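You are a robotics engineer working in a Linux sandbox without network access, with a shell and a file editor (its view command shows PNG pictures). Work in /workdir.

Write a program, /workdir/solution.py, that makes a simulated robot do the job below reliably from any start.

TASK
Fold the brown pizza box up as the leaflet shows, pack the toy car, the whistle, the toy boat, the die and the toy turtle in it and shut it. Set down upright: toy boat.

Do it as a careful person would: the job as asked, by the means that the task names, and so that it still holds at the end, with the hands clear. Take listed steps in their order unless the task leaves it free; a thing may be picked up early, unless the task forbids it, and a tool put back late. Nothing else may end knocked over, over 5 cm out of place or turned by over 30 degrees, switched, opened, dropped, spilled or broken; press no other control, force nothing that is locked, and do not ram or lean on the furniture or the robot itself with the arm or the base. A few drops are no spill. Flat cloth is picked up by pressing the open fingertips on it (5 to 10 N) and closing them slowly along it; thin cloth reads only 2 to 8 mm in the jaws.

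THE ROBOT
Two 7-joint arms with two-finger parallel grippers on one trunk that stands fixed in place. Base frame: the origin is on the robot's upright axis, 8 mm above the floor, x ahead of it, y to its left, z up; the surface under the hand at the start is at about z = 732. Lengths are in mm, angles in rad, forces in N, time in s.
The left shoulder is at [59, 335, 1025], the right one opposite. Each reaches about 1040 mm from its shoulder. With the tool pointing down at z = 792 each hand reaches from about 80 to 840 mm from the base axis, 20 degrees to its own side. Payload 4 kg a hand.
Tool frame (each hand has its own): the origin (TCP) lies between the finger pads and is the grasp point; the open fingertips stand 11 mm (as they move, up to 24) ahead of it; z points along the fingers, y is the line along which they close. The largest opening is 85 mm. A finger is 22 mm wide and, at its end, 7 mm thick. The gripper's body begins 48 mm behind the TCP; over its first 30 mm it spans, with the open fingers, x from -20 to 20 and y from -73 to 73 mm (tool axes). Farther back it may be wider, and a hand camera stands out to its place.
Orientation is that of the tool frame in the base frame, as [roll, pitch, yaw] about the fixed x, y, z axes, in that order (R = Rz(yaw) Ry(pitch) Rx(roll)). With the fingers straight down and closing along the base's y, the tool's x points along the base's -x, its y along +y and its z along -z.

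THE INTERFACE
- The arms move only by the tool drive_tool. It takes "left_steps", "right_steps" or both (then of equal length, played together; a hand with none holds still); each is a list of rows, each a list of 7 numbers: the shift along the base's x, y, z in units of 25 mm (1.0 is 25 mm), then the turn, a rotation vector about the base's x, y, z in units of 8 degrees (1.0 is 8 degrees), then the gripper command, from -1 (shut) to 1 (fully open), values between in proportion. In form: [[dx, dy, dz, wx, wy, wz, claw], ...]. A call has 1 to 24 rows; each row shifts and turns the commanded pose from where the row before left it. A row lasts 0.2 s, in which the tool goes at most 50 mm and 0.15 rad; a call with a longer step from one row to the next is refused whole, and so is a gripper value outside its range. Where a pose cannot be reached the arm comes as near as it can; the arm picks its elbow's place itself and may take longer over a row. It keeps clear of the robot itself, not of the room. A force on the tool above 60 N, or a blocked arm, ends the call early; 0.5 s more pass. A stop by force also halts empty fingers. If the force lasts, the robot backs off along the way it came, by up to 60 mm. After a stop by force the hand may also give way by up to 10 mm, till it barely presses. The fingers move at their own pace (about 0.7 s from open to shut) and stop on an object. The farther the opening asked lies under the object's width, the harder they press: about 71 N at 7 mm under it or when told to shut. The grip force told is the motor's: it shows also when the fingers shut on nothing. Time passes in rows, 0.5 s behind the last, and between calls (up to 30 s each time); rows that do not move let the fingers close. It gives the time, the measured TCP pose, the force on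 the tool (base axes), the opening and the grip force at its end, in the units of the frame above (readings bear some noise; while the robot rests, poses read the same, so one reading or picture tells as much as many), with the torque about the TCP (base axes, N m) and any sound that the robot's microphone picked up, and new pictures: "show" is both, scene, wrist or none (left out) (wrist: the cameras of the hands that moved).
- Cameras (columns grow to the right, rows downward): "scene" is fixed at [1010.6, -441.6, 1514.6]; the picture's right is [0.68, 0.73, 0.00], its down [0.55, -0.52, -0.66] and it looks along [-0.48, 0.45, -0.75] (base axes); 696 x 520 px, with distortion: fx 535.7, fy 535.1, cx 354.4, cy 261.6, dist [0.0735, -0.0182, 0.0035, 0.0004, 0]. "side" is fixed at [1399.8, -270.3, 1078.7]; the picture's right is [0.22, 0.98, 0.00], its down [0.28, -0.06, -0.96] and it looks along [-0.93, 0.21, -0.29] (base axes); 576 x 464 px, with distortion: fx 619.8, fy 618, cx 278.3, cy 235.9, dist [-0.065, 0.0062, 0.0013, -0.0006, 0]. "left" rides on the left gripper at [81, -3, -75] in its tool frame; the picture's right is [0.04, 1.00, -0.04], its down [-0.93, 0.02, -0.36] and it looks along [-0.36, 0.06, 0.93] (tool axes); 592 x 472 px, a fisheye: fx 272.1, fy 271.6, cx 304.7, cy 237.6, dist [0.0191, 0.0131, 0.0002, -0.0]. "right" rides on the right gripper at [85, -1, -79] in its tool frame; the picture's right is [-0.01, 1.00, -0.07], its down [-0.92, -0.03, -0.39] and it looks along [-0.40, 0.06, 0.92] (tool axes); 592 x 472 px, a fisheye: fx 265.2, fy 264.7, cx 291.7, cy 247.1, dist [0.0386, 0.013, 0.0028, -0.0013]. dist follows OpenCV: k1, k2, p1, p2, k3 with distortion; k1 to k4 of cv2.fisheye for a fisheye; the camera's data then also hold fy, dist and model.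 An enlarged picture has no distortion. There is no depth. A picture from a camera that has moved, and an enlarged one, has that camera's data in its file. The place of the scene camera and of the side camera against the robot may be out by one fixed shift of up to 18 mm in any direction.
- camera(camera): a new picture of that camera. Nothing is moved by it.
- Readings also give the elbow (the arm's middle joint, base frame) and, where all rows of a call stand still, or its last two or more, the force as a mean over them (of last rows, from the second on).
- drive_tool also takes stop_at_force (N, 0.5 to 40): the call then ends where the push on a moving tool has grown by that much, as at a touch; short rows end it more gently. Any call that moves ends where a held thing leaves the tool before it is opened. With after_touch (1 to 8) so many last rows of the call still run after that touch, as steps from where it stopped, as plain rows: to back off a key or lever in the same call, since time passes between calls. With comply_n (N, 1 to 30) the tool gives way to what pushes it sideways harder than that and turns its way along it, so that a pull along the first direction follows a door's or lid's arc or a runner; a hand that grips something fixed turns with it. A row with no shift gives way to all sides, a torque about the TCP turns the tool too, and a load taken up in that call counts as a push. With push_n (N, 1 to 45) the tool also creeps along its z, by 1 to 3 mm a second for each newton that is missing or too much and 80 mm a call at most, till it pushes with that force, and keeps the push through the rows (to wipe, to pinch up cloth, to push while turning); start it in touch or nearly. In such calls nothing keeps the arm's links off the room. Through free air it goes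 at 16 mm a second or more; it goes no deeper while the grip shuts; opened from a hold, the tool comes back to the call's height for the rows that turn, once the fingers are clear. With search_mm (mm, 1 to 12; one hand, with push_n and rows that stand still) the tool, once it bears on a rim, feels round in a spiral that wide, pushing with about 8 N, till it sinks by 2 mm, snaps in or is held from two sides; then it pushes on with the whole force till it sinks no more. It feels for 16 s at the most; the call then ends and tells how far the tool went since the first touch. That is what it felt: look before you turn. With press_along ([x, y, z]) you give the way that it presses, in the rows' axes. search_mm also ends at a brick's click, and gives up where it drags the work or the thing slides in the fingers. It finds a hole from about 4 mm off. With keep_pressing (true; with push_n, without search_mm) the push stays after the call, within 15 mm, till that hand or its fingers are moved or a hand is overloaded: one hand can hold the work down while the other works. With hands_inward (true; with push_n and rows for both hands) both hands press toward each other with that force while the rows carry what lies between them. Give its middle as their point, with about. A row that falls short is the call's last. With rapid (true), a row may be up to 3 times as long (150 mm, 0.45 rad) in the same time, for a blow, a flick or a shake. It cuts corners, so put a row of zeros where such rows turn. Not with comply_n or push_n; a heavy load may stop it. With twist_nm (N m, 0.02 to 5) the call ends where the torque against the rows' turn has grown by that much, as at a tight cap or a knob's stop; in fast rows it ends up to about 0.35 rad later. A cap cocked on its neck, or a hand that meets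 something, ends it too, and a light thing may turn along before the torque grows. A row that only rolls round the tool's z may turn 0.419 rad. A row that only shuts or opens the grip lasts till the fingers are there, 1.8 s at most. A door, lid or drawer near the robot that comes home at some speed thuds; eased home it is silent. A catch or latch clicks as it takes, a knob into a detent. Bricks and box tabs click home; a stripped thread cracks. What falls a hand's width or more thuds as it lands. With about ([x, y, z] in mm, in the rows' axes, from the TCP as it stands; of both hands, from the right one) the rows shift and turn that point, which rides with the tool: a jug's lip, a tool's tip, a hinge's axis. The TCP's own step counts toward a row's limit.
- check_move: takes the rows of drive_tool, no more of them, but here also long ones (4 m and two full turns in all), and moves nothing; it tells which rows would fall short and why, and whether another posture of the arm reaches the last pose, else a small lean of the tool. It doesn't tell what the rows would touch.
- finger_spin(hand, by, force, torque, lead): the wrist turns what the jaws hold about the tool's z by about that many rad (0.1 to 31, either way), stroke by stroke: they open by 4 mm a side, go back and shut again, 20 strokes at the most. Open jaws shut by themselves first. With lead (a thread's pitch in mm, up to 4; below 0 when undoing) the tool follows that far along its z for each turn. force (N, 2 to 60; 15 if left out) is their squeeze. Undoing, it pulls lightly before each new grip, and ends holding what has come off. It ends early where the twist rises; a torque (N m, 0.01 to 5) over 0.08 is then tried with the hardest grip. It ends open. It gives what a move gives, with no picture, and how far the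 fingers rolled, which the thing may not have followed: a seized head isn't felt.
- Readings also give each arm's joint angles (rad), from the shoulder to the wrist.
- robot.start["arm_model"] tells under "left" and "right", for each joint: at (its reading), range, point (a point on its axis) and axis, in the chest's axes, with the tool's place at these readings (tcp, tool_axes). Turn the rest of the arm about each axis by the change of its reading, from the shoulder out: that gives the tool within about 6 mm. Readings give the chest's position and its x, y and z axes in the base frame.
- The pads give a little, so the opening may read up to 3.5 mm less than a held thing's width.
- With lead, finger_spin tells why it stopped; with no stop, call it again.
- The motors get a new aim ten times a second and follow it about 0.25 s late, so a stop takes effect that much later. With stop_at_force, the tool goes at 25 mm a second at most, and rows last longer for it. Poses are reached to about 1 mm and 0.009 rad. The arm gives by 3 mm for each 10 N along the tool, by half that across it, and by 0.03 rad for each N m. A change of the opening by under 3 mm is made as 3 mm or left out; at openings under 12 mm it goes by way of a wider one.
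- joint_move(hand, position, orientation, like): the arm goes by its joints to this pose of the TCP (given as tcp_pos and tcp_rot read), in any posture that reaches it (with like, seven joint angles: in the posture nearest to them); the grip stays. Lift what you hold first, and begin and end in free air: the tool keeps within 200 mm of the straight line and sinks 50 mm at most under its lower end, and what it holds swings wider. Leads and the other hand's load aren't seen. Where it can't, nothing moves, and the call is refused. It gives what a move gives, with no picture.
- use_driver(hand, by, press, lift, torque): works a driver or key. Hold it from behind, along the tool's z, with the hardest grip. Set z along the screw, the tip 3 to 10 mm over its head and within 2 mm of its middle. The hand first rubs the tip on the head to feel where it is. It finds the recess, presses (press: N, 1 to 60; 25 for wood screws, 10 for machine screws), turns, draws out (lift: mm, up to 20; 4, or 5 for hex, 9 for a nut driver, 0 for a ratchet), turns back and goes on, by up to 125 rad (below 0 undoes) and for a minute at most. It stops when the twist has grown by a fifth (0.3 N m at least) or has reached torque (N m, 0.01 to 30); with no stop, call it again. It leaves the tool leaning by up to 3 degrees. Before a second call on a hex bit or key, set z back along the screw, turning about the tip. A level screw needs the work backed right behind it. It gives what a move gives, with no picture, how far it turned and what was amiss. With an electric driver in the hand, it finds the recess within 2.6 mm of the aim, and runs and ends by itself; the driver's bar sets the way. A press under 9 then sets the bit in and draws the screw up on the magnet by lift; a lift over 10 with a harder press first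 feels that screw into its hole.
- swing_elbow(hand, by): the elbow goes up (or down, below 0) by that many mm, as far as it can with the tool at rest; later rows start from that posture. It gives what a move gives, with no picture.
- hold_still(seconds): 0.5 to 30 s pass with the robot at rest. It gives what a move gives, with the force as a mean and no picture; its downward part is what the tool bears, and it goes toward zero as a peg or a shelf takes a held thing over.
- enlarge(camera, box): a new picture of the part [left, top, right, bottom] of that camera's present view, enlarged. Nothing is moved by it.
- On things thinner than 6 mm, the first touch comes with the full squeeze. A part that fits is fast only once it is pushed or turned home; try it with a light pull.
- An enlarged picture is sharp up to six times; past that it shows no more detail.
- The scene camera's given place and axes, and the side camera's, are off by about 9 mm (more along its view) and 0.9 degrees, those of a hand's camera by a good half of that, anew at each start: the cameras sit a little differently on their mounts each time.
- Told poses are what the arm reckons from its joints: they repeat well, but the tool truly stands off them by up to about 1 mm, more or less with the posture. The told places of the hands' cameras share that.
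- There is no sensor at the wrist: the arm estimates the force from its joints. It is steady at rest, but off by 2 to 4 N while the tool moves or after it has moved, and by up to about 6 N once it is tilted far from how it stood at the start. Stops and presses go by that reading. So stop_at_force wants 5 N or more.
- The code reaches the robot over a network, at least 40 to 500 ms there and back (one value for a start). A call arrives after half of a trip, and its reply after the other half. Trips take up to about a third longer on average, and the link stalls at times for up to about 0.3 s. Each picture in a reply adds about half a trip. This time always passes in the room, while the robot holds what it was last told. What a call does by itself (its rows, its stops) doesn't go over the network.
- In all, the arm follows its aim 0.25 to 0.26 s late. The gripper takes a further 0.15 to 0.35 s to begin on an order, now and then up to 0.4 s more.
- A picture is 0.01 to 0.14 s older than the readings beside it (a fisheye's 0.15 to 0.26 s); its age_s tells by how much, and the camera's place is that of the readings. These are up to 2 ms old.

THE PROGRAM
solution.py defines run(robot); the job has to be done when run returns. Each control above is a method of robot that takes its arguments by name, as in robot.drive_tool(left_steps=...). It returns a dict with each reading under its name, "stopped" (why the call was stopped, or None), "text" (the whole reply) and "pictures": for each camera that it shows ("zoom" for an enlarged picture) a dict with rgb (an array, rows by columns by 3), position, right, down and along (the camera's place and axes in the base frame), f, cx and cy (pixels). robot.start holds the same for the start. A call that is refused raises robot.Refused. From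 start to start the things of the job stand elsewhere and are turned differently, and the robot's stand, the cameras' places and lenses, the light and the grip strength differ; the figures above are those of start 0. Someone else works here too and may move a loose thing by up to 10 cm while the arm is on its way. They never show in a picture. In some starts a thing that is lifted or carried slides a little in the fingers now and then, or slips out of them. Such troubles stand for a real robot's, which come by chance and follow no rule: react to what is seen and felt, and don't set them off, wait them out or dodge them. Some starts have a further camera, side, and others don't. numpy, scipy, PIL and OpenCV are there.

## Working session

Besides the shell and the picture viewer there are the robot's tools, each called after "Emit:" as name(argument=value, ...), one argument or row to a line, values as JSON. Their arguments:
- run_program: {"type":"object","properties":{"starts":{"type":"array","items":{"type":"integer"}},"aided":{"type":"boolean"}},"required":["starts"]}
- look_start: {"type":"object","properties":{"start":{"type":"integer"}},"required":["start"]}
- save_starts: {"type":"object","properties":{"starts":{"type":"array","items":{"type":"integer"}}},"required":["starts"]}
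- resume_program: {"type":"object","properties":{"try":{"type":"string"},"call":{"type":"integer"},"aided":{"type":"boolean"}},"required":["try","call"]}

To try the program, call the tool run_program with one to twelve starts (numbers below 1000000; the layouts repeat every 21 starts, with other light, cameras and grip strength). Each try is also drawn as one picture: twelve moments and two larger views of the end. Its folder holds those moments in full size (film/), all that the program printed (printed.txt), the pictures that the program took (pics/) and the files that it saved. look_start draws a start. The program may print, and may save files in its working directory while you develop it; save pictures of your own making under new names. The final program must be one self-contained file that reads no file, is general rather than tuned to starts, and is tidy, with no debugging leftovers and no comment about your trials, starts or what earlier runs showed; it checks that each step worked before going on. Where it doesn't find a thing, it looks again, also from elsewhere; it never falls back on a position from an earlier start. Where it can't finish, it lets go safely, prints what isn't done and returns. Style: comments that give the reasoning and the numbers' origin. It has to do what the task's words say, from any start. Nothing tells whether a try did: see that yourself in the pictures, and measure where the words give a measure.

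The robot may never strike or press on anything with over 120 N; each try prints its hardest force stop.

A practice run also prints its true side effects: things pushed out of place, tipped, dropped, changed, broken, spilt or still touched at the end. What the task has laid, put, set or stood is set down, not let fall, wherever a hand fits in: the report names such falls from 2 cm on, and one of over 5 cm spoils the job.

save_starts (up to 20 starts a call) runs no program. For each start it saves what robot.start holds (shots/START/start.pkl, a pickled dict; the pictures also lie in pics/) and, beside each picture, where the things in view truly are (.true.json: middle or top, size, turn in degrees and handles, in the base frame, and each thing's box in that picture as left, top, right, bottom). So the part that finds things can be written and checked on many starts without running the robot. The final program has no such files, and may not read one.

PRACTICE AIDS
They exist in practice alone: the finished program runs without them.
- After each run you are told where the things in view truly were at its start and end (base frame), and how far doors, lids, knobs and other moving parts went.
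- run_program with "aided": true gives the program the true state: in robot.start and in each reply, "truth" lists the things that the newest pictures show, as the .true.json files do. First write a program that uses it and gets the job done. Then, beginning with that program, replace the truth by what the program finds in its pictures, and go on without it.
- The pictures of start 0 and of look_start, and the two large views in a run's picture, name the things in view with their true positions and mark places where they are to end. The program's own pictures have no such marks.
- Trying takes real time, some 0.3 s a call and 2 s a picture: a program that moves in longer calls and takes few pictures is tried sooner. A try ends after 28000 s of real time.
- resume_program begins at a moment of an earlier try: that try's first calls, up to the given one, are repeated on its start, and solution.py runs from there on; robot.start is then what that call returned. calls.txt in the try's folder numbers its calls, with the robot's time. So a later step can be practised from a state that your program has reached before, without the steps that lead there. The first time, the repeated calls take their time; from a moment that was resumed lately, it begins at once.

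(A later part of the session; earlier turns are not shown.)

```bash
cd /workdir && ls && wc -l dev/src/*.py && cat mk.sh tidy.sh lg.sh && cat dev/ed.py
```

```text
dev
fk.sh
lg.sh
mk.sh
pics
runs
shots
show.sh
solution.py
start0
tidy.sh
tools_montage.py
v
    84 dev/src/a_head.py
   167 dev/src/b_box.py
   362 dev/src/c_arms.py
   514 dev/src/d_eyes.py
  1093 dev/src/e_job.py
  2220 total
#!/bin/bash
# mk.sh [-]: dev build = src + debug + main (stdin text with '-').  env: EYES=true uses the truth; STATE=runs/x/stateNNN.pkl embeds a resume state
[ "$1" = "-" ] && cat > dev/main.py
cat dev/src/*.py dev/debug.py dev/layouts_const.py > solution.py
[ "$EYES" = true ] && echo "Eyes=TrueEyes" >> solution.py
[ -n "$STATE" ] && python3 -c "import sys;f=sys.argv[1];print('STATE=',open(f,'rb').read());print('STATE_N=',int(f[-7:-4]))" $STATE >> solution.py
cat dev/main.py >> solution.py
#!/bin/bash
# tidy.sh: final build = src without the #DEV lines
cd /workdir; cat dev/src/*.py | grep -v '#DEV' | python3 -c "
import sys,re
s=sys.stdin.read()
s=re.sub(r'\n{4,}','\n\n\n',s)
s=re.sub(r'\n+(# -{20})',r'\n\n\n\1',s)
open('solution.py','w').write(s.rstrip('\n')+'\n')"
python3 -c "import solution" && rm -rf __pycache__; wc solution.py
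#!/bin/bash
# lg.sh run [from] [to]: the log between two call numbers, shortened
awk -v a=${2:-0} -v b=${3:-99999} '{ if (match($0,/^  \[[0-9]+\]/)) n=substr($0,4,RLENGTH-4)+0; else if ($0 ~ /^[A-Z]+ [0-9]+ /) n=$2+0; if (n>=a && n<=b) print }' runs/$1*/log.txt | grep -v "   plan [a-z]" | sed -E -e 's/ (s|fe|be)[+-]=(8[89]|9[01])//g' -e 's/ +/ /g' -e 's/\[ /[/g' -e 's/oF \[[^]]*\] //' | cut -c1-${W:-200}
"""tiny helper: sub(file, old, new); func(file, name, newtext) replaces a def (any indent)"""
import re
def P(f): return f if f.startswith('/') else '/workdir/dev/'+({'a':'src/a_head.py','b':'src/b_box.py','c':'src/c_arms.py','d':'src/d_eyes.py','e':'src/e_job.py'}.get(f,f))
def sub(f,old,new,n=1):
    s=open(P(f)).read(); assert s.count(old)==n,(s.count(old),old); open(P(f),'w').write(s.replace(old,new))
def func(f,name,new):
    s=open(P(f)).read(); m=list(re.finditer(r'^( *)def '+name+r'\(.*\n(?:(?:\1 .*)?\n)*',s,re.M)); assert len(m)==1,(name,len(m)); m=m[0]
    tail=len(m.group(0))-len(m.group(0).rstrip('\n'))
    open(P(f),'w').write(s[:m.start()]+(new.strip('\n')+'\n'*tail if new.strip() else '')+s[m.end():])
```

```bash
cd /workdir && sed -n 1,520p dev/src/e_job.py
```

```text
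# ---------------------------------------------------------------------------------------
# The job. A step writes its route as a function of what is free to choose (mostly how the
# hand leans), and the arm model picks from the choices.

FINGER = 11   # half a finger's width: its narrow faces lie so far from the tool's axis

# The creases' angles once the front wall is locked.
LOCKED = {'front': 90, 'rim': 83, 'inner': 97} | dict.fromkeys(
    itertools.product(('side', 'front ear', 'back ear'), (1, -1)), 89.5)


class Job:
    def __init__(self, robot):
        self.arms = Arms(robot)
        self.eyes = Eyes(robot, self.arms)
        self.holds = {}   # for a hand that holds something: how, and the pose in which it took hold
        self.place = None   # where the box stands for the work on its lid
        self.pressed_home, self.again = False, False
        # What a step is tried again after. The last two come of a picture with nothing to fit to.
        self.troubles = Failed, robot.Refused, cv2.error, np.linalg.LinAlgError

    @property
    def box(self):
        return self.eyes.box

    def own_side(self, hand):
        """The sign of the box's x on this hand's side, and the way out there."""
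        side = 1 if (self.box.x[1] > 0) == (hand == 'left') else -1
        return side, side * self.box.x

    def near(self):
        """The way along the box that leads towards the robot."""
        return -self.box.y * np.sign(self.box.y[0])

    def things(self, but=None):
        """What a hand keeps clear of. The table counts as 6 mm lower and the box's base not at
        all, since the fingers have to come near them."""
        table = self.box(0, 0, -56), np.eye(3), vec(2000, 2000, 50)
        toys = [toy.block() for name, toy in self.eyes.toys.items() if name != but]
        return Blocks([table] + self.box.blocks()[1:] + toys)

    def start(self, hand, route, *choices, crowded=False):
        """Go to the start of the best route among all combinations of the choices. Crowded means
        that the left arm will come over the box's middle while this one stays."""
        routes = itertools.starmap(route, itertools.product(*choices))
        self.arms.left_needs = self.box.origin[1] - 180 if crowded else None
        return self.arms.prepare(hand, routes, self.things())

    def approach(self, go, *how, **more):
        """Go to a box that no hand holds, and go anew if it has been moved meanwhile."""
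        for _ in range(4):
            was, legs = self.box, go(*how, **more)
            self.eyes.look()
            if was.shift_to(self.box) < 5:
                return legs
        raise Failed('the box does not stay where it is')

    def hover(self, hand, tip, cameras):
        """Wait at a place with the fingers shut and down, or leaned as far as the reach wants."""
        home = unit((self.arms.chains[hand].shoulder - tip) * (1, 1, 0))
        self.start(hand, lambda lean, camera: [[(tip, leaned(upright(camera), home, lean), 0)]],
                   (0, 12, 24, 36, 48), cameras)

    def stand_aside(self, hand):
        side, out = self.own_side(hand)
        self.hover(hand, self.box(side * 165, 0, 130) + 40 * self.near(), [out])

    def park(self, hand, farther=0):
        """Leave the table to the other hand. The left one waits above the leaflet's top."""
        if hand == 'left':
            tip, cameras = vec(400, self.box.origin[1] + 360 + farther, self.box.origin[2] + 320), [Y, X]
        else:
            tip, cameras = vec(450, self.box.origin[1] - 330, self.box.origin[2] + 250), [-Y, X]
        self.hover(hand, tip, cameras)
        if self.arms.unwind(hand):
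            self.hover(hand, tip, cameras)

    def draw_back(self, hand, opening=None):
        """Open the fingers if asked, then draw them straight back, or as straight as the reach allows."""
        if opening:
            self.arms.grip(hand, opening)
        tcp, axes, _ = self.arms.told[hand]
        wrist = tcp - (WRIST + 70) * axes[:, 2] - self.arms.chains[hand].shoulder
        within = unit(wrist) * np.clip(np.linalg.norm(wrist), 262, 728)
        self.arms.shift(hand, -70 * axes[:, 2] + within - wrist, step=20)

    def let_go(self, hand):
        """End a hold. A press is undone the way it was made, or the pads drag the box along. What
        has been lifted is first set down, as level and as low as it was taken."""
        if hand not in self.holds:
            return
        (how, taken), (tip, axes, opening) = self.holds.pop(hand), self.arms.pose(hand)
        if 'press' in how:
            self.arms.follow(hand, [taken, shifted(taken, 5 * Z)], step=12)
            return self.draw_back(hand)
        if tip[2] > taken[0][2] + 3 and self.arms.opening(hand) > 1:
            level = turn(Z, tilt_and_yaw(axes)[1] - tilt_and_yaw(taken[1])[1]) @ taken[1]
            self.arms.follow(hand, [(vec(*tip[:2], taken[0][2]), level, opening)], 5, carrying=True, stop_at_force=12)
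        self.draw_back(hand, self.arms.opening(hand) + 12)

    def pinch(self, hand, thinnest, thickest, what, pose=None):
        """Shut the fingers and see that something of the right thickness is between them. The pose
        is where they are to end on a thick thing."""
        self.arms.follow(hand, [pose or opened(self.arms.pose(hand), 0)] * 2, carrying=True)
        if not thinnest < self.arms.opening(hand) < thickest:
            raise Failed(f'the {hand} hand did not get hold of {what}')

    def clear_hands(self):
        """Get both hands out of whatever they were at, the one that holds the box last. If an arm
        has met something, that may have been the leaflet."""
        arms = self.arms
        if not arms.leaflet:
            return
        for hand in sorted(HANDS, key=lambda either: either in self.holds):
            if hand in self.holds:
                self.let_go(hand)
            elif self.things().distance(arms.tip(hand)[None])[0] < 45:
                pinching = arms.opening(hand) > arms.pose(hand)[2] + 1
                self.draw_back(hand, min(85, arms.opening(hand) + 16) if pinching else None)
        waiting = sorted(HANDS, key=lambda either: -arms.tip(either)[2])
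        for hand in 2 * waiting:   # twice round, as one arm may be in the other's way
            with contextlib.suppress(NoWay):
                if hand in waiting:
                    self.park(hand)
                    waiting.remove(hand)
        for hand in waiting:   # it stands too near something for any way to count as clear
            arms.shift(hand, 30 * Z + 60 * unit(arms.chains[hand].shoulder - arms.tip(hand)), stop_at_force=15)
            self.park(hand)
        if arms.knocked:
            self.eyes.check_leaflet()
            arms.knocked = False

    def repeat(self, done, step, *how):
        """Do a step till it is seen to be done. After a miss the hands get out of the way, which
        also gives a second look from elsewhere before the step is tried again."""
        for self.again in [False] + 5 * [True]:
            try:
                if self.again:
                    self.clear_hands()
                    if done():
                        return
                step(*how)
                if done():
                    return
                raise Failed('it did not come out right')
            except self.troubles as trouble:
                why = str(trouble)
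                log('RETRY', step.__name__, how, why, trace(trouble))  #DEV
        raise Failed(why)

    def fold(self, name, usual, least, step, *how):
        """Repeat a step till a crease, left alone, rests at the least angle or more. After two
        looks and a second go, the 5 degrees by which the measure may be off are let pass."""
        limits = itertools.chain([least, least], itertools.repeat(least - 5))

        def done():
            self.eyes.look({name: usual})
            return self.box.folds[name] >= next(limits)

        self.repeat(done, step, *how)

    # --- Finding the work ---------------------------------------------------------------

    def survey(self):
        """Find blank, leaflet and toys, and learn how the cameras sit on their mounts: a hand
        turned half round sees the blank off by as much the other way."""
        arms, eyes = self.arms, self.eyes
        if self.again and not arms.leaflet:
            arms.shift('right', vec(0, -60, 40))
        eyes.first_look()
        for hand in HANDS:
            arms.shift(hand, Z * max(0, self.box.origin[2] + 320 - arms.tip(hand)[2]))
        self.park('left')
        eyes.keep_view('scene')
        side, out = self.own_side('right')
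        for way in (-1, 1):
            self.hover('right', self.box(-way * side * 55, 20, 190) + way * 40 * self.near(), [way * out])
            eyes.keep_view('right')
        eyes.calibrate()
        self.hover('right', self.box(0, 0, 26), [out])
        if not arms.shift('right', -44 * Z, 4, stop_at_force=6):
            raise Failed('the table is not where the pictures show it')
        table = arms.tip('right')[2] - CARD
        self.draw_back('right')
        self.stand_aside('right')
        self.hover('left', self.box(-side * 50, 0, 190) + 50 * self.near(), [-out])
        eyes.keep_view('left')
        eyes.calibrate(table)

    def look_down(self, x=0):
        self.park('left')
        self.hover('right', self.box.origin + (x, 45, 230), [-Y, X])

    def missing(self, names):
        """Look for toys, if need be also from above the box and beyond its ends. Gives those that
        do not show."""
        missing = self.eyes.find_toys(names)
        for x in (0, 150, -150):
            if missing:
                self.look_down(x)
                missing = self.eyes.find_toys(missing)
        for name in missing:
            self.eyes.toys.pop(name, None)
        return missing

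    def find_toy(self, name):
        if self.missing([name]):
            raise Failed(f'the {name} is not to be seen')

    def find_work(self):
        self.repeat(lambda: self.eyes.calibrated, self.survey)
        for name in TOYS:
            if name not in self.eyes.toys:
                self.find_toy(name)

    # --- Sides and ears -----------------------------------------------------------------

    def press_base(self, hand, how):
        """Pin the base to the table with the shut fingers, leaning out of the other hand's way.

        The arm is a spring of about 1.7 N/mm, so the depth asked for sets the force: 31 N near
        the middle against the push on a side's edge, 16 N farther out for the ears. Pressed down,
        the arm also pushes away from the robot, by a quarter of that.
        """
        if self.holds.get(hand, [None])[0] == how:
            return
        for either in HANDS:
            self.let_go(either)
        self.stand_aside(OTHER[hand])
        x, depth = {'firm press': (15, 18), 'light press': (45, 8)}[how]

        def route(lean):
            box, (side, out) = self.box, self.own_side(hand)
            axes = leaned(leaned(upright(out), out, 25), self.near(), lean)
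            return [[(box(side * x, 0, z), axes, 0) for z in (70, 12)],
                    [(box(side * x, 0, 6 - depth) - X * depth / 4, axes, 0)]]

        down, press = self.approach(self.start, hand, route, (0, 10, 20))
        self.arms.follow(hand, down[1:])
        self.holds[hand] = how, shifted(down[1], -5 * Z)
        self.arms.follow(hand, [shifted(down[1], -5 * Z)] + press, step=6)
        if self.arms.force(hand)[2] < depth / 2:
            raise Failed(f'the {hand} hand does not bear on the base')
        was = self.box
        self.eyes.look()
        if was.shift_to(self.box) > 20:
            raise Failed('the box has moved')

    def hold_side(self, hand, y, then):
        """Take hold of a standing side, with the camera away from the front wall. The function
        then makes the box's further way from the pose of that hold; this way is returned."""
        for either in HANDS:
            self.let_go(either)
        self.stand_aside(OTHER[hand])

        def route(lean):
            box, (side, _) = self.box, self.own_side(hand)
            grip = box(side * HALF, y, 14), leaned(upright(box.y), box.y, lean), 36
            return [[shifted(grip, 56 * Z + 2 * side * box.x)], [grip], then(grip)]

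        leans = (10, 18, 0, -8) if self.box.y[0] < 0 else (0, -8, -16)
        _, down, way = self.approach(self.start, hand, route, leans)
        self.arms.follow(hand, down, step=15)
        self.pinch(hand, 1, 6, 'the side')
        self.holds[hand] = 'side', down[0]
        return way

    def carried(self, pose, origin, yaw, pitch=0, pivot=0):
        """The pose of a hand that holds the box, once it has taken the box to that place and
        raised the lid's end by the pitch, about the line y = pivot."""
        goal = Box(origin, yaw)
        tip, axes = goal(*self.box.local(pose[0])), goal.axes @ self.box.axes.T @ pose[1]
        tilt, middle = turn(goal.x, pitch), goal(0, pivot, 0)
        return middle + tilt @ (tip - middle), tilt @ axes, 0

    def places_beside(self, hand, box):
        """Where along a flat side the upright hand reaches, with no toy under its fingers and its
        camera clear of the leaflet."""
        side, _ = self.own_side(hand)
        toys = Blocks([self.eyes.leaflet] + [toy.block() for toy in self.eyes.toys.values()])
        places = []
        for y in (0, 20, -20, 40, -40):
            fingers = np.array([box(side * (SIDE_EDGE + x), y + along, 5)
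                                for x in (5, 16, 27, 34) for along in (-28, -14, 0, 14, 28)])
            wrist, camera = box(side * (SIDE_EDGE + 5), y, 333), box(side * (SIDE_EDGE + 105), y, 105)
            if (toys.distance(fingers).min() > 5 and toys.distance(camera[None]) > 40
                    and np.linalg.norm(wrist - self.arms.chains[hand].shoulder) < 715):
                places.append(y)
        return places

    def make_room(self):
        """Slide the blank by its right side, if a toy lies too close to the left one or the far
        ears are a long reach. It goes no farther right than where that side lay, and so stays on
        the table."""
        box = self.box
        toys = np.array([toy.foot for toy in self.eyes.toys.values()])
        room = np.minimum(32, Blocks(box.blocks()).distance(toys) - 1)

        # Where the wrists will be for the ears and the front wall, and how far they reach with ease.
        wrists = [('left', 110, 110, 345, 760), ('left', 110, -110, 345, 760), ('right', 110, 110, 345, 700),
                  ('right', 110, -110, 345, 700), ('right', 335, -85, 250, 715)]
        # Where the left camera will be for the ears; its middle is best 48 or more from the leaflet.
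        cameras = [(self.own_side('left')[0] * 217, y, 108) for y in (105, -105)]

        def slid(move, part=1):
            return Box(box.origin + move * (part, part, 0), box.yaw + move[2] * part, box.folds)

        def cost(move):
            reaches = [np.linalg.norm(slid(move)(self.own_side(hand)[0] * x, y, z) - self.arms.chains[hand].shoulder)
                       - easy for hand, x, y, z, easy in wrists]
            tight = 48 - self.arms.leaflet.distance(np.array([slid(move)(*camera) for camera in cameras]))
            return 3 * np.maximum(0, [*reaches, *tight]).sum() + np.linalg.norm(move * (1, 2, 2)) + 30 * move.any()

        moves = itertools.product(range(-100, 26, 25), (0, -12, -24, -36), range(-32, 33, 8))
        for move in sorted(map(np.array, moves), key=cost):
            way = [slid(move, part) for part in (0.2, 0.4, 0.6, 0.8, 1)]
            if all(self.places_beside('left', there) for there in way[-2:]) and all(
                    (Blocks(there.blocks()).distance(toys) > room).all() for there in way):
                break
        else:
            raise Failed('there is no room beside the left side')
        log('   plan room', move, 'score 20 cpu 0')  #DEV
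        if move.any():
            slide = self.hold_side('right', 0, lambda grip: [self.carried(grip, at.origin, at.yaw) for at in way])
            self.arms.follow('right', slide, step=12, carrying=True)
            self.eyes.box = way[-1]
            self.let_go('right')

    def fold_side(self, hand, top):
        """Raise a flat side from the table and bend it over to the top angle.

        No finger fits under card that lies flat. So the narrow faces of both open fingers are
        pressed on its cut edge, 15 mm deep (about 18 N) or on a second go 18, and one of them rises
        with the edge by friction. 7 mm up the other one takes over, with its tip well below the edge.
        """
        self.eyes.find_toys(TOYS)
        if hand == 'left':
            self.make_room()
        self.press_base(OTHER[hand], 'firm press')
        box, (side, out), gap = self.box, self.own_side(hand), 40
        top += 6 * (box.folds['side', side] > 60)   # it has sprung back too far once
        deep = -18 if self.again else -15

        def route(y):
            def on_edge(x_first, z_first, x_second, z_second):
                apart = (x_first - x_second) * out + (z_first - z_second) * Z
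                across = unit(apart + np.sqrt((gap + 4) ** 2 - apart @ apart) * upright(out)[:, 1])
                camera = unit(np.cross(Z, across))
                middle = box(side * (SIDE_EDGE + (x_first + x_second) / 2), y, (z_first + z_second) / 2)
                return middle + FINGER * camera, np.stack([camera, across, np.cross(camera, across)], 1), gap

            def on_face(fold, opening=gap):
                c, s = cos_sin(fold)
                axes = leaned(upright(out), out, np.clip((fold - 60) / 3, 0, 20))
                touch = box(side * (HALF + 28 * c + 1.5 * s), y, 1.5 + 28 * s - 1.5 * c)
                return touch + FINGER * axes[:, 0], axes, opening

            back = [on_face(fold, gap + 6) for fold in (top, 120, 90)]
            return [[on_edge(7, 55, 11, 55), on_edge(7, 8, 11, 8)],
                    [on_edge(7, -2, 11, -2), on_edge(deep, -2, deep + 6, -2)],
                    [on_edge(deep, 7, deep + 6, 0), on_edge(deep, 7, deep, 0), on_edge(deep + 6, 7, deep, 0)],
                    [on_edge(deep + 4, 13, deep - 2, 13), on_edge(deep - 5, 18, deep - 5, 18)],
                    [on_face(fold) for fold in np.linspace(75, top, 8)],
                    back + [shifted(back[-1], 25 * out + z * Z) for z in (12, 45)]]

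        down, press, pry, under, over, away = self.start(hand, route, self.places_beside(hand, box))
        for way, step in ((down[1:], 40), (press, 4), (pry, 2), (under, 3), (over, 6)):
            self.arms.follow(hand, way, step)
        self.arms.wait(10)   # a crease that is held bent springs back some 12 degrees less
        self.arms.follow(hand, away, step=15)

    def fold_ear(self, hand, end, top):
        """Sweep an ear round its crease with the shut fingers, 36 mm out from it."""
        self.press_base(OTHER[hand], 'light press')
        box, (side, out) = self.box, self.own_side(hand)
        name = ('back ear' if end > 0 else 'front ear'), side
        top += 6 * (box.folds[name] > 60)
        up, inward = towards(out, Z, 82), towards(Z, -out, 82)

        def route(camera, lean):
            axes = leaned(leaned(upright(towards(out, self.near(), camera)), out, 10), unit(self.near() + out), lean)

            def on_ear(fold):
                along, face = towards(end * box.y, inward, fold), towards(-inward, end * box.y, fold)
                finger = abs(face @ axes[:, :2]) @ (FINGER, 7.5) + max(0, 25 * face @ axes[:, 2])
                return box(side * HALF, end * EAR, 1.5) + 14 * up + 36 * along + (1.5 + finger) * face, axes, 0

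            first = on_ear(min(-30, box.folds[name] - 14))
            return [[shifted(first, 55 * up)],
                    [first] + [on_ear(fold) for fold in np.linspace(0, top, 12)],
                    [on_ear(fold) for fold in (130, 105, 80, 55)] + [shifted(on_ear(55), 55 * up)]]

        _, sweep, away = self.start(hand, route, (0, -55, 55, -90), (0, 8, 16, 24))
        self.arms.follow(hand, sweep, step=20)
        self.arms.wait(3 if end > 0 else 1)
        self.arms.follow(hand, away, step=30)

    def square_side(self, hand):
        """Folding its ears pulls a side open by some degrees; a push to square takes that back."""
        self.press_base(OTHER[hand], 'light press')
        box, (side, out) = self.box, self.own_side(hand)

        def route(lean):
            axes = leaned(upright(out), self.near(), lean)
            return [[(box(side * x, -50, z), axes, 0)
                     for x, z in ((115, 70), (115, 25), (92, 25), (115, 25), (115, 70))]]

        way, = self.start(hand, route, (0, 10, 20))
        self.arms.follow(hand, way[1:], step=20)

    def fold_sides(self):
        for hand, top in (('right', 161), ('left', 157)):
            self.fold(('side', self.own_side(hand)[0]), 85, 78, self.fold_side, hand, top)

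    def fold_ears(self):
        """A back ear under some 80 degrees would prop the back wall open."""
        for hand in HANDS:
            side, _ = self.own_side(hand)
            self.box.folds['side', side] -= 5
            self.fold(('back ear', side), 89, 80, self.fold_ear, hand, 1, 160)
            self.fold(('front ear', side), 83, 72, self.fold_ear, hand, -1, 155)
        self.fold(('side', side), 86, 80, self.square_side, 'right')

    # --- The front wall -----------------------------------------------------------------

    def roll_front(self):
        """Raise the front wall, roll the inner wall over the ears and press its tabs home.

        The left hand holds its side and tips the blank up on the lid's end, so that the right
        fingers, leaned to make a ramp, get under the front panel. They push it upright and its
        upper half over; then they open astride the wall and pinch the two layers together. The
        pinch is low, as the tabs jam on the base if the inner wall is pushed near its top.
        """
        arms, hand = self.arms, 'right'
        if self.again:
            self.square_side(hand)
        tipped = self.hold_side('left', 30, lambda grip: [
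            self.carried(grip, self.box.origin, self.box.yaw, -pitch, 308) for pitch in np.arange(0, 8, 1.5)])
        self.eyes.look({('side', self.own_side('left')[0]): 90})
        box, (side, out) = self.box, self.own_side(hand)

        def on_inner(fold, reach=26):
            """y and z of a point on the inner wall's face. Three quarters of its fold are at
            the rim's first crease, till that is square."""
            (rim_c, rim_s), (c, s) = cos_sin(min(90, 0.75 * fold)), cos_sin(fold)
            return vec(-HALF + RIM * rim_s + reach * s - 1.5 * c, 1.5 + WALL + RIM * rim_c + reach * c + 1.5 * s)

        def finger_at(y, z, opening=0, lean=0):
            """The pose with the inner finger's tip there."""
            c, s = cos_sin(lean)
            return (box(side * 44, y - c * opening / 2, z + s * opening / 2),
                    leaned(leaned(upright(out), out, 7), box.y, lean), opening)

        rolling = [on_inner(fold, np.interp(fold, (105, 150), (26, 31))) for fold in range(105, 151, 5)]
        together = ([finger_at(y, z, y + 83.5, -6 * (i < 2)) for i, (y, z) in enumerate(rolling)]
                    + [finger_at(opening - 83, 8, opening) for opening in (28, 24, 20, 16, 12)])
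        shut = finger_at(FRONT, 8)
        twist = [(shut[0], turn(Z, 38 * side) @ shut[1], 0), shut]

        def from_flat(skew):
            way = towards(out, self.near(), skew)
            lean = 6 * (skew > 20 and self.near() @ box.y > 0)

            def ramp(x, y, z):
                return box(side * x, y, z) - self.near() * 20 * cos_sin(skew)[1], leaned(upright(way), way, 45), 0

            lifting = [ramp(66, -HALF - 9 - 75 * c, max(12, 72 * s - 25.5))
                       for c, s in map(cos_sin, range(38, 87, 8))]
            astride = ([finger_at(*on_inner(100), opening, 12) for opening in range(0, 45, 4)]
                       + [finger_at(*on_inner(100), 44, less) for less in (6, 0, -6)])
            return [[ramp(115, -155, 70), ramp(105, -155, 12)],
                    [ramp(66, -155, 12)],
                    lifting + [ramp(66, -98, 74), finger_at(*on_inner(0) - (11, 2), 0, lean)],
                    [finger_at(*on_inner(fold) - (7.5, 2), 0, lean) for fold in (20, 40, 60)]
                    + [finger_at(*on_inner(80), 0, 6)] + astride,
                    together + twist]

        def from_half_rolled(lean):
            """Creases that have been folded once are too soft to pull the wall upright. So the
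            fingers come open and askew, the outer one 15 mm lower, and that one pushes the wall."""
            axes = leaned(leaned(upright(towards(out, box.y, 35)), out, 25), box.y, lean)
            way = [(box(side * 44, y, z), axes, 64) for y, z in ((-145, 100), (-145, 41), (-80, 41), (-64, 35))]
            return [way[:2], way[2:], together + twist]

        if box.folds['inner']:
            down, over, _ = self.start(hand, from_half_rolled, (0, 6, -6))
            arms.follow(hand, down[1:], step=15)
        else:
            down, under, up, over, _ = self.start(hand, from_flat, (0, 15, -15, 24, -25))
            arms.follow(hand, down[1:])
            arms.follow('left', tipped[1:], carrying=True)
            arms.follow(hand, under, step=10)
            arms.follow('left', tipped[-2::-1], carrying=True)
            arms.follow(hand, up, step=10)
            self.eyes.look({'front': 88})
            if self.box.folds['front'] < 60:
                raise Failed('the front wall has not come up')
        arms.clicks = 0
        self.box.folds.update(rim=45, inner=42)
        arms.follow(hand, over, step=5)
        arms.follow(hand, together + [shut], step=4)
        if arms.grip(hand, 0) > 11:
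            arms.follow(hand, twist)   # a weak grip stalls; twisted, the pads wedge the layers together
        self.pinch(hand, 7, 12, 'both layers of the front wall')
        self.draw_back(hand, 30)
        arms.follow(hand, [finger_at(FRONT, 78), finger_at(FRONT, 52)])
        # The tabs click at some 20 N on the wall's top. Aimed 22 mm under it, the hand presses with
        # twice that, which seats them fully and makes the rim square. Held so, the rim's crease
        # relaxes, and does not draw the tabs up again.
        arms.follow(hand, [finger_at(FRONT, 45 - 22)], step=4)
        arms.wait(30)
        arms.follow(hand, [finger_at(FRONT, 95)], step=12)
        self.let_go('left')

    def front_stands(self):
        """Tabs that have not clicked home let the wall spring back to half its angles."""
        if self.arms.clicks < 2:
            self.eyes.look({'front': 50})
            if abs(self.box.folds['front'] - 90) > 6 or not self.again:
                return False
```

```bash
cd /workdir && sed -n 520,1093p dev/src/e_job.py | cut -c1-200 | head -330
```

```text
                return False
        folds = self.box.folds
        self.box.folds = folds | LOCKED
        self.eyes.look({'front': 90})
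        stands = abs(self.box.folds['front'] - 90) <= 10
        self.box.folds = folds | (LOCKED if stands else {'front': 50})
        return stands

    def fold_front(self):
        self.repeat(self.front_stands, self.roll_front)

    # --- Back wall, flap and wings ------------------------------------------------------

    def lid_is_flat(self):
        """Once it has been raised upright, it rests at about 40 degrees."""
        return self.box.folds['back'] < 27

    def along_lid(self, rise):
        return towards(self.box.y, Z, rise)

    def under_lid(self, hand, rise, lean, camera, reach=130, opening=85):
        """The pose that bears the straight lid, risen so far, on one finger under its wing's
        edge. The other finger is then in front of it, ready to pinch."""
        side, out = self.own_side(hand)
        (c, s), (lean_c, lean_s) = cos_sin(rise), cos_sin(lean)
        x = np.interp(lean, (25, 35), (106, 100))
        below = ((110 - x) * lean_c + FINGER) / lean_s
        return (self.box(side * x, HALF + reach * c + 1.5 * s - opening / 2, 1.5 + reach * s - below),
                leaned(upright(camera * out), out, lean), opening)

    def lifting_legs(self, hand, lean, camera, first, reach=160):
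        """Legs that come in beside the lid, go under it where it has risen to the first angle,
        and raise it upright. A low lid is taken far out, to stay above the toys."""
        out = self.own_side(hand)[1]
        up = [self.under_lid(hand, rise, lean, camera, np.interp(rise, (30, 70), (reach, 130)))
              for rise in np.linspace(first, 92, 10)]
        return [[shifted(up[0], 28 * out + z * Z) for z in (60, 0)], up[:1], up[1:]]

    def hold_front(self, hand, x=50, leans=(25, 15, 35)):
        """Take over the hold on the front wall, leaning out of the other hand's way."""
        def route(lean, camera):
            box, (side, out) = self.box, self.own_side(hand)
            axes = leaned(upright(camera * out), out, lean)
            return [[(box(side * x, FRONT, z), axes, 36)] for z in (80, 10 + lean / 2)]

        if hand not in self.holds:
            _, down = self.approach(self.start, hand, route, leans, (1, -1), crowded=True)
            self.arms.follow(hand, down, step=20)
            self.pinch(hand, 7, 12, 'the front wall')
            self.holds[hand] = 'front', down[0]
        self.let_go(OTHER[hand])

    def settle(self, hand):
        """Work on the lid rolls the box by a few degrees in the hand that holds it. Loosened
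        for a moment, that hand lets it lie flat again."""
        self.arms.grip(hand, 22)
        self.pinch(hand, 7, 12, 'the front wall')

    def work_place(self):
        """Where to stand the box for the rest: near where it is and clear of the toys, far enough
        out for the arms to work on the lid, and near enough to reach the front wall."""
        box = self.box
        toys = np.reshape([toy.foot for toy in self.eyes.toys.values() if not box.over_base(toy.foot)], (-1, 3))
        best = 590 - abs(box.origin[1] + 80) / 5

        def cost(place):
            gaps = np.linalg.norm(np.maximum(0, abs(toys - place)[:, :2] - 83), axis=1)
            return (abs(place[0] - best) + abs(place[1] - box.origin[1] + 10) / 2
                    + 5 * np.maximum(0, 55 - gaps).sum())

        return min((vec(best + x, box.origin[1] + y, box.origin[2])
                    for x in range(-60, 11, 10) for y in (0, -10, -20, -30)), key=cost)

    def turn_round(self):
        """Take the box by its front wall and turn its lid towards the robot: the arms do not reach
        over a lid that stands on the far side. It turns clockwise, away from the leaflet. While the
        lid is flat, the box is lifted and tipped to clear the toys. Returns the way that sets it down."""
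        self.park('left')
        if self.place is None:
            self.eyes.find_toys(TOYS)
            self.place = Box(self.work_place(), 90)
        place, flat = self.place, self.lid_is_flat()

        def route(lean, first_pitch, swerve):
            box = self.box
            spin = (place.yaw - box.yaw + 250) % 360 - 250
            grip = box(-40, FRONT, 22), leaned(upright(-box.x), -box.x, lean), 36

            def at(part, lift):
                middle = box.origin + (place.origin - box.origin) * part - swerve * np.sin(np.pi * part) * (X + Y / 2)
                return self.carried(grip, middle + 32 * flat * lift * Z, box.yaw + spin * part,
                                    flat * lift * (first_pitch + (8 - first_pitch) * part), -HALF)

            return [[shifted(grip, 60 * Z)], [grip],
                    [at(0, 0.3), at(0, 0.7)] + [at(part, 1) for part in np.linspace(0, 1, 3 + int(abs(spin) / 7))],
                    [at(1, lift) for lift in (0.7, 0.4, 0.2, 0.1, 0)]]

        choices = ([25], (8, 3), (0, 40, 80, 120, 160)) if flat else ((10, 0, 25), [0], [0])
        _, down, around, set_down = self.approach(self.start, 'right', route, *choices, crowded=flat)
        self.arms.follow('right', down, step=20)
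        self.pinch('right', 7, 12, 'the front wall')
        self.holds['right'] = 'front', down[0]
        self.arms.follow('right', around, step=20, carrying=True)
        self.eyes.move_box(self.box, Box(place.origin, place.yaw, self.box.folds))
        return set_down

    def stand_box(self, yaw=90):
        """Stand the box at the work place, turned so, unless it is there already."""
        self.place = Box(self.place.origin, yaw)
        if self.box.shift_to(self.place) > 35:
            self.clear_hands()
            self.arms.follow('right', self.turn_round(), carrying=True)
            self.let_go('right')
            self.eyes.look()

    def fold_flap(self, hand):
        """Raise the lid, which folds the back wall; then pinch the flap and twist it over. The
        lid is lowered meanwhile, so that the wrist need not turn so far. A lid that is still flat
        is laid on the finger, as the box is set down from its turn. It is borne near the box: that
        loads the back wall's crease 1.6 times as much as the lid's own, so it gives way first."""
        set_down = None
        if self.lid_is_flat():
            set_down = self.turn_round()
            self.box.folds['back'] = 25
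        else:
            self.stand_box()
            self.hold_front(OTHER[hand], 40)
        arms, box, (side, out) = self.arms, self.box, self.own_side(hand)

        def route(lean, lowest, camera):
            def on_flap(rise, fold, opening=0):
                along = self.along_lid(rise + fold)
                return (box(side * 25, HALF, 1.5) + (WALL + LID) * self.along_lid(rise) + 15 * along,
                        coming_from(towards(along, out, 20), camera * out), opening)

            legs = self.lifting_legs(hand, lean, camera, *((33, 125) if set_down else (30, 160)))
            axes = legs[1][0][1]
            onto = ([self.under_lid(hand, 90, lean, camera, opening=gap) for gap in (70, 55, 40, 30, 20)]
                    + [(box(side * x, HALF - 8.5, z), axes, 20) for x, z in ((90, 160), (62, 188), (48, 206))]
                    + [shifted(on_flap(90, 0, gap), -box.y * (gap - 3) / 2) for gap in (20, 12, 6)])
            free = on_flap(50, 70, 50)
            return legs + [onto, [on_flap(90, 0)],
                           [on_flap(90 + (lowest - 90) * part, 125 * part) for part in np.linspace(0.07, 1, 14)],
                           [on_flap(lowest + (50 - lowest) * part ** 2, 125 - 55 * part)
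                            for part in np.linspace(0.2, 1, 6)] + [free, free, shifted(free, -50 * free[1][:, 2])]]

        beside, under, up, onto, grip, twist, away = self.start(hand, route, (38, 31, 25), (40, 30, 20), (-1, 1))
        arms.follow(hand, beside[1:])
        arms.follow(hand, under, step=10)
        if set_down:
            arms.follow(OTHER[hand], set_down, carrying=True)
        arms.follow(hand, up, step=15)
        arms.follow(hand, onto + grip, step=12)
        self.pinch(hand, 1, 6, 'the flap')
        arms.follow(hand, twist, step=15)
        arms.follow(hand, away, step=20)
        box.folds['back'] = 38
        self.settle(OTHER[hand])

    def twist_wing(self, hand):
        """Raise the lid, pinch a wing and twist it in. The finger inside stops it near 120
        degrees, which leaves it about half folded."""
        self.stand_box()
        self.hold_front(OTHER[hand])
        arms, box, (side, out) = self.arms, self.box, self.own_side(hand)

        def route(lean, lowest, camera):
            def on_wing(rise, fold, opening=0):
                along = towards(out, self.along_lid(rise + 90), fold)
                return (box(side * WING, HALF, 1.5) + 122 * self.along_lid(rise) + 19 * along,
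                        coming_from(towards(self.along_lid(rise), along, 45), camera * along), opening)

            free = on_wing(52, 58, 30)
            return self.lifting_legs(hand, lean, camera, min(32, box.folds['back'] - 8)) + [
                [shifted(on_wing(90, 0, gap), -box.y * (gap - 3) / 2) for gap in (85, 70, 55, 40, 30, 20, 12, 6)],
                [on_wing(90, 0)],
                [on_wing(90 + (lowest - 90) * part, 118 * part) for part in np.linspace(0.07, 1, 14)],
                [on_wing(lowest + (52 - lowest) * part, 118 - 60 * part) for part in np.linspace(0.15, 1, 7)]
                + [free, free, shifted(free, -55 * free[1][:, 2])]]

        beside, under, up, onto, grip, twist, away = self.start(hand, route, (35, 25), (60, 45), (-1, 1))
        for way, step in ((beside[1:], 40), (under, 10), (up, 15), (onto + grip, 12)):
            arms.follow(hand, way, step)
        self.pinch(hand, 1, 6, 'a wing')
        arms.follow(hand, twist, step=15)
        arms.follow(hand, away, step=20)
        self.settle(OTHER[hand])

    def pinch_wing(self, hand):
        """Raise the lid on one finger and squeeze the half folded wing nearly flat on it with the
        other. Only a wing that then rests square goes inside the side when the lid shuts."""
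        self.stand_box()
        self.hold_front(OTHER[hand])
        box, (side, out) = self.box, self.own_side(hand)

        def route(last_lean, camera):
            def fork(rise, fold):
                (c, s), (rise_c, rise_s) = cos_sin(fold), cos_sin(rise)
                behind = box(side * (WING - 24), HALF + 2 + 190 * rise_c, (WALL + LID) * rise_s - 36)
                span = out * (24 + 25 * c + 1.5 * s) + box.y * (1.5 * c - 25 * s - 2)
                way = side * unit(np.cross(Z, span))
                axes = leaned(upright(camera * way), way, np.interp(fold, (50, 158), (rise / 6 - 3, last_lean)))
                return behind + span / 2 + FINGER * camera * axes[:, 0], axes, np.linalg.norm(span)

            up = [fork(rise, 50) for rise in np.linspace(min(40, box.folds['back'] - 4), 90, 8)]
            up = [shifted(up[0], 50 * out + 40 * Z), shifted(up[0], 40 * out)] + up
            squeeze = [fork(90, fold) for fold in np.linspace(60, 158, 9)]
            return [up, squeeze, [opened(pose, pose[2] + 4) for pose in (up + squeeze)[::-1]]]

        up, squeeze, away = self.start(hand, route, (35, 25), (1, -1))
        self.arms.follow(hand, up[1:], step=15)
        self.arms.follow(hand, squeeze, step=5)
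        self.arms.grip(hand, 8.3)   # the wing is then at 162 degrees, and comes to rest at 95
        self.arms.wait(5)
        self.arms.follow(hand, away, step=20)
        self.settle(OTHER[hand])

    def square_wing(self, hand):
        self.fold(('wing', self.own_side(hand)[0]), 94, 88, self.pinch_wing, hand)

    def fold_lid(self):
        self.fold('flap', 62, 48, self.fold_flap, 'left')
        for hand in HANDS:
            self.fold(('wing', self.own_side(hand)[0]), 58, 44, self.twist_wing, hand)
            self.square_wing(hand)
        self.let_go('left')

    # --- Packing ------------------------------------------------------------------------

    def grasps(self, hand, toy):
        """Routes that take a toy, each with how awkward it is, the least first. The hand leans
        about the line it closes along, so the pads stay flat on the toy. Where that does not bring
        it within reach, the toy is taken askew, by its ends, or with a lean to the side, as long as
        that lifts one finger by less than 13 mm: the lowest toy is 18 high. A hold with which it
        can only be set down at a stopover counts as 40 degrees more of lean. Holds that right a capsized
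        boat come before all others, and lean about as far as they will after."""
        home = unit((self.arms.chains[hand].shoulder - toy.foot) * (1, 1, 0))
        things = self.things(toy.name)
        # Unless the pads lie on the middle of the whistle's round barrel, they squeeze it out.
        middle = toy.foot - 9 * (toy.name == 'whistle') * turn(Z, toy.yaw)[:, 0]
        choices = itertools.product((0, 10, -10, 20, -20, 28, -28, 36, -36, 44, -44), (0, 20, -20),
                                    (1, 0), (0, 7, 14, 21, 28), (0, 1), (1, -1))

        def awkward(lean, skew, across, sideways, indirect, _):
            if toy.capsized and not (indirect or across):
                return abs(abs(lean) - 31) + abs(skew) + 3 * sideways - 200
            return abs(lean) + abs(skew) + 3 * sideways + 55 * (toy.size[across] > toy.size[1]) + 40 * indirect

        for cost, lean, skew, across, sideways, indirect, camera in sorted((awkward(*c), *c) for c in choices):
            closing = turn(Z, toy.yaw + skew)[:, across]
            closing = closing * np.sign(closing @ home)
            along = np.cross(Z, closing)
            axes = leaned(leaned(upright(camera * along), along, lean), closing, sideways)
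            width, foot = toy.size[across], (middle if across else toy.foot) + 9 * axes[:, 2] * (1, 1, 0)
            # The fingers' lowest corner stays 1.5 mm up, as the turtle is widest near the table.
            astride, grip = ((foot + Z * (1.5 + abs(axes[2, :2]) @ (FINGER, opening / 2 + 4)), axes, opening)
                             for opening in (width + 18 + abs(skew) / 3, width))
            above = shifted(astride, 35 * Z - 35 * axes[:, 2])
            if width * abs(axes[2, 1]) < 13 and self.arms.fits(hand, [above, astride], things) and any(
                    self.settings(hand, toy.gripped(axes), grip, self.stopovers if indirect else self.goals)):
                yield cost, [[above], [shifted(astride, -18 * axes[:, 2]), astride], [grip],
                             [shifted(grip, 12 * Z), opened(above, width)]]

    def places(self, toy):
        """The toy at each place that is free for it in the box. Long toys go in the corners, which
        lie 12 mm inside the wings and the back wall, and 15 mm behind the flap, as that is bent
        inwards when it goes in. The die goes near the middle, and leaves room for a toy and the
        fingers in a corner that is still empty."""
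        box, middle = self.box, vec(0, 7)
        taken = [(box.local(other.foot)[:2] - middle, other.half_extent(box.yaw))
                 for other in self.eyes.toys.values() if other.name != toy.name and box.over_base(other.foot)]
        corners = vec((1, 1), (1, -1), (-1, 1), (-1, -1))
        spins = sorted((wrapped(box.yaw + quarter - toy.yaw) for quarter in (0, 90, 180, 270)), key=abs)

        def free(spots, half):
            for at, extent in taken:
                spots = spots[(abs(spots - at) - half - extent).max(axis=1) > 4]
            return spots

        if toy.name == 'die':
            taken += [(corner * (39, 36), 26) for corner in corners
                      if not any((corner * at > 0).all() for at, _ in taken)]
            spots = free(vec(*itertools.product(range(-48, 49, 4), repeat=2)), toy.size[:2] / 2)
            choices = itertools.product(sorted(spots, key=np.linalg.norm), spins)
        else:
            halves = [toy.half_extent(box.yaw - spin) for spin in spins]
            choices = ((spot, spin) for reach in ((64, 61), (54, 61), (64, 53), (44, 61))
                       for spin, half in zip(spins, halves) for spot in free(corners * (reach - half), half))
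        return (Toy(toy.name, box(*middle + spot, CARD), toy.yaw + spin, toy.roll) for spot, spin in choices)

    def stopovers(self, toy):
        """The toy at free places near the box, where it can be taken better. The table surely
        reaches from the box to the toy and to the leaflet."""
        others = Blocks(self.box.blocks()
                        + [other.block() for other in self.eyes.toys.values() if other.name != toy.name])
        spins = (45, 90, 0) if toy.capsized else (0, 45, -45, 90, -90)
        for end, part in itertools.product((toy.foot, self.eyes.leaflet_foot), np.arange(0.3, 0.9, 0.05)):
            foot = self.box.origin + part * (end - self.box.origin)
            if others.distance(foot + np.outer((10, 60, 110), Z)).min() > 55:
                yield from (Toy(toy.name, foot, toy.yaw + spin, toy.roll) for spin in spins)

    def goals(self, toy):
        """Where a toy is to go next. A capsized boat is first rolled back on the table: held by bow
        and stern, with the hand leaning over from one side to the other. It settles on its flat
        bottom from 50 degrees, so the last 28 are left to it; that keeps the camera off the table."""
        if not toy.capsized:
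            return self.places(toy)
        return (Toy(toy.name, there.foot, there.yaw, toy.roll - 62 * np.sign(toy.roll))
                for there in itertools.chain([toy], self.stopovers(toy)))

    def settings(self, hand, toy, grip, places):
        """Routes that set a held toy down at these places, with neither finger under it."""
        things = self.things(toy.name)
        for goal in places(toy):
            about = goal.axes @ toy.axes.T
            there = goal.middle + 0.5 * Z + about @ (grip[0] - toy.middle), about @ grip[1], grip[2]
            free = opened(there, grip[2] + 9)
            if abs(free[1][2, 1]) < 0.5 and self.arms.fits(hand, [shifted(free, 62 * Z), free], things):
                yield [[shifted(there, 62 * Z)], [shifted(there, 12 * Z)], [there], [free, shifted(free, 62 * Z)]]

    def uncovering(self, name):
        """A yaw of the box at which its lid is out of a toy's way. One that does not show may lie under it."""
        if name not in self.eyes.toys:
            return 140 if self.place.yaw == 90 else 90
        for yaw in (90, 140, 45):
            x, y, _ = Box(self.place.origin, yaw).local(self.eyes.toys[name].foot)
            if y < HALF or abs(x) > WING + 33:
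                break
        return yaw
```

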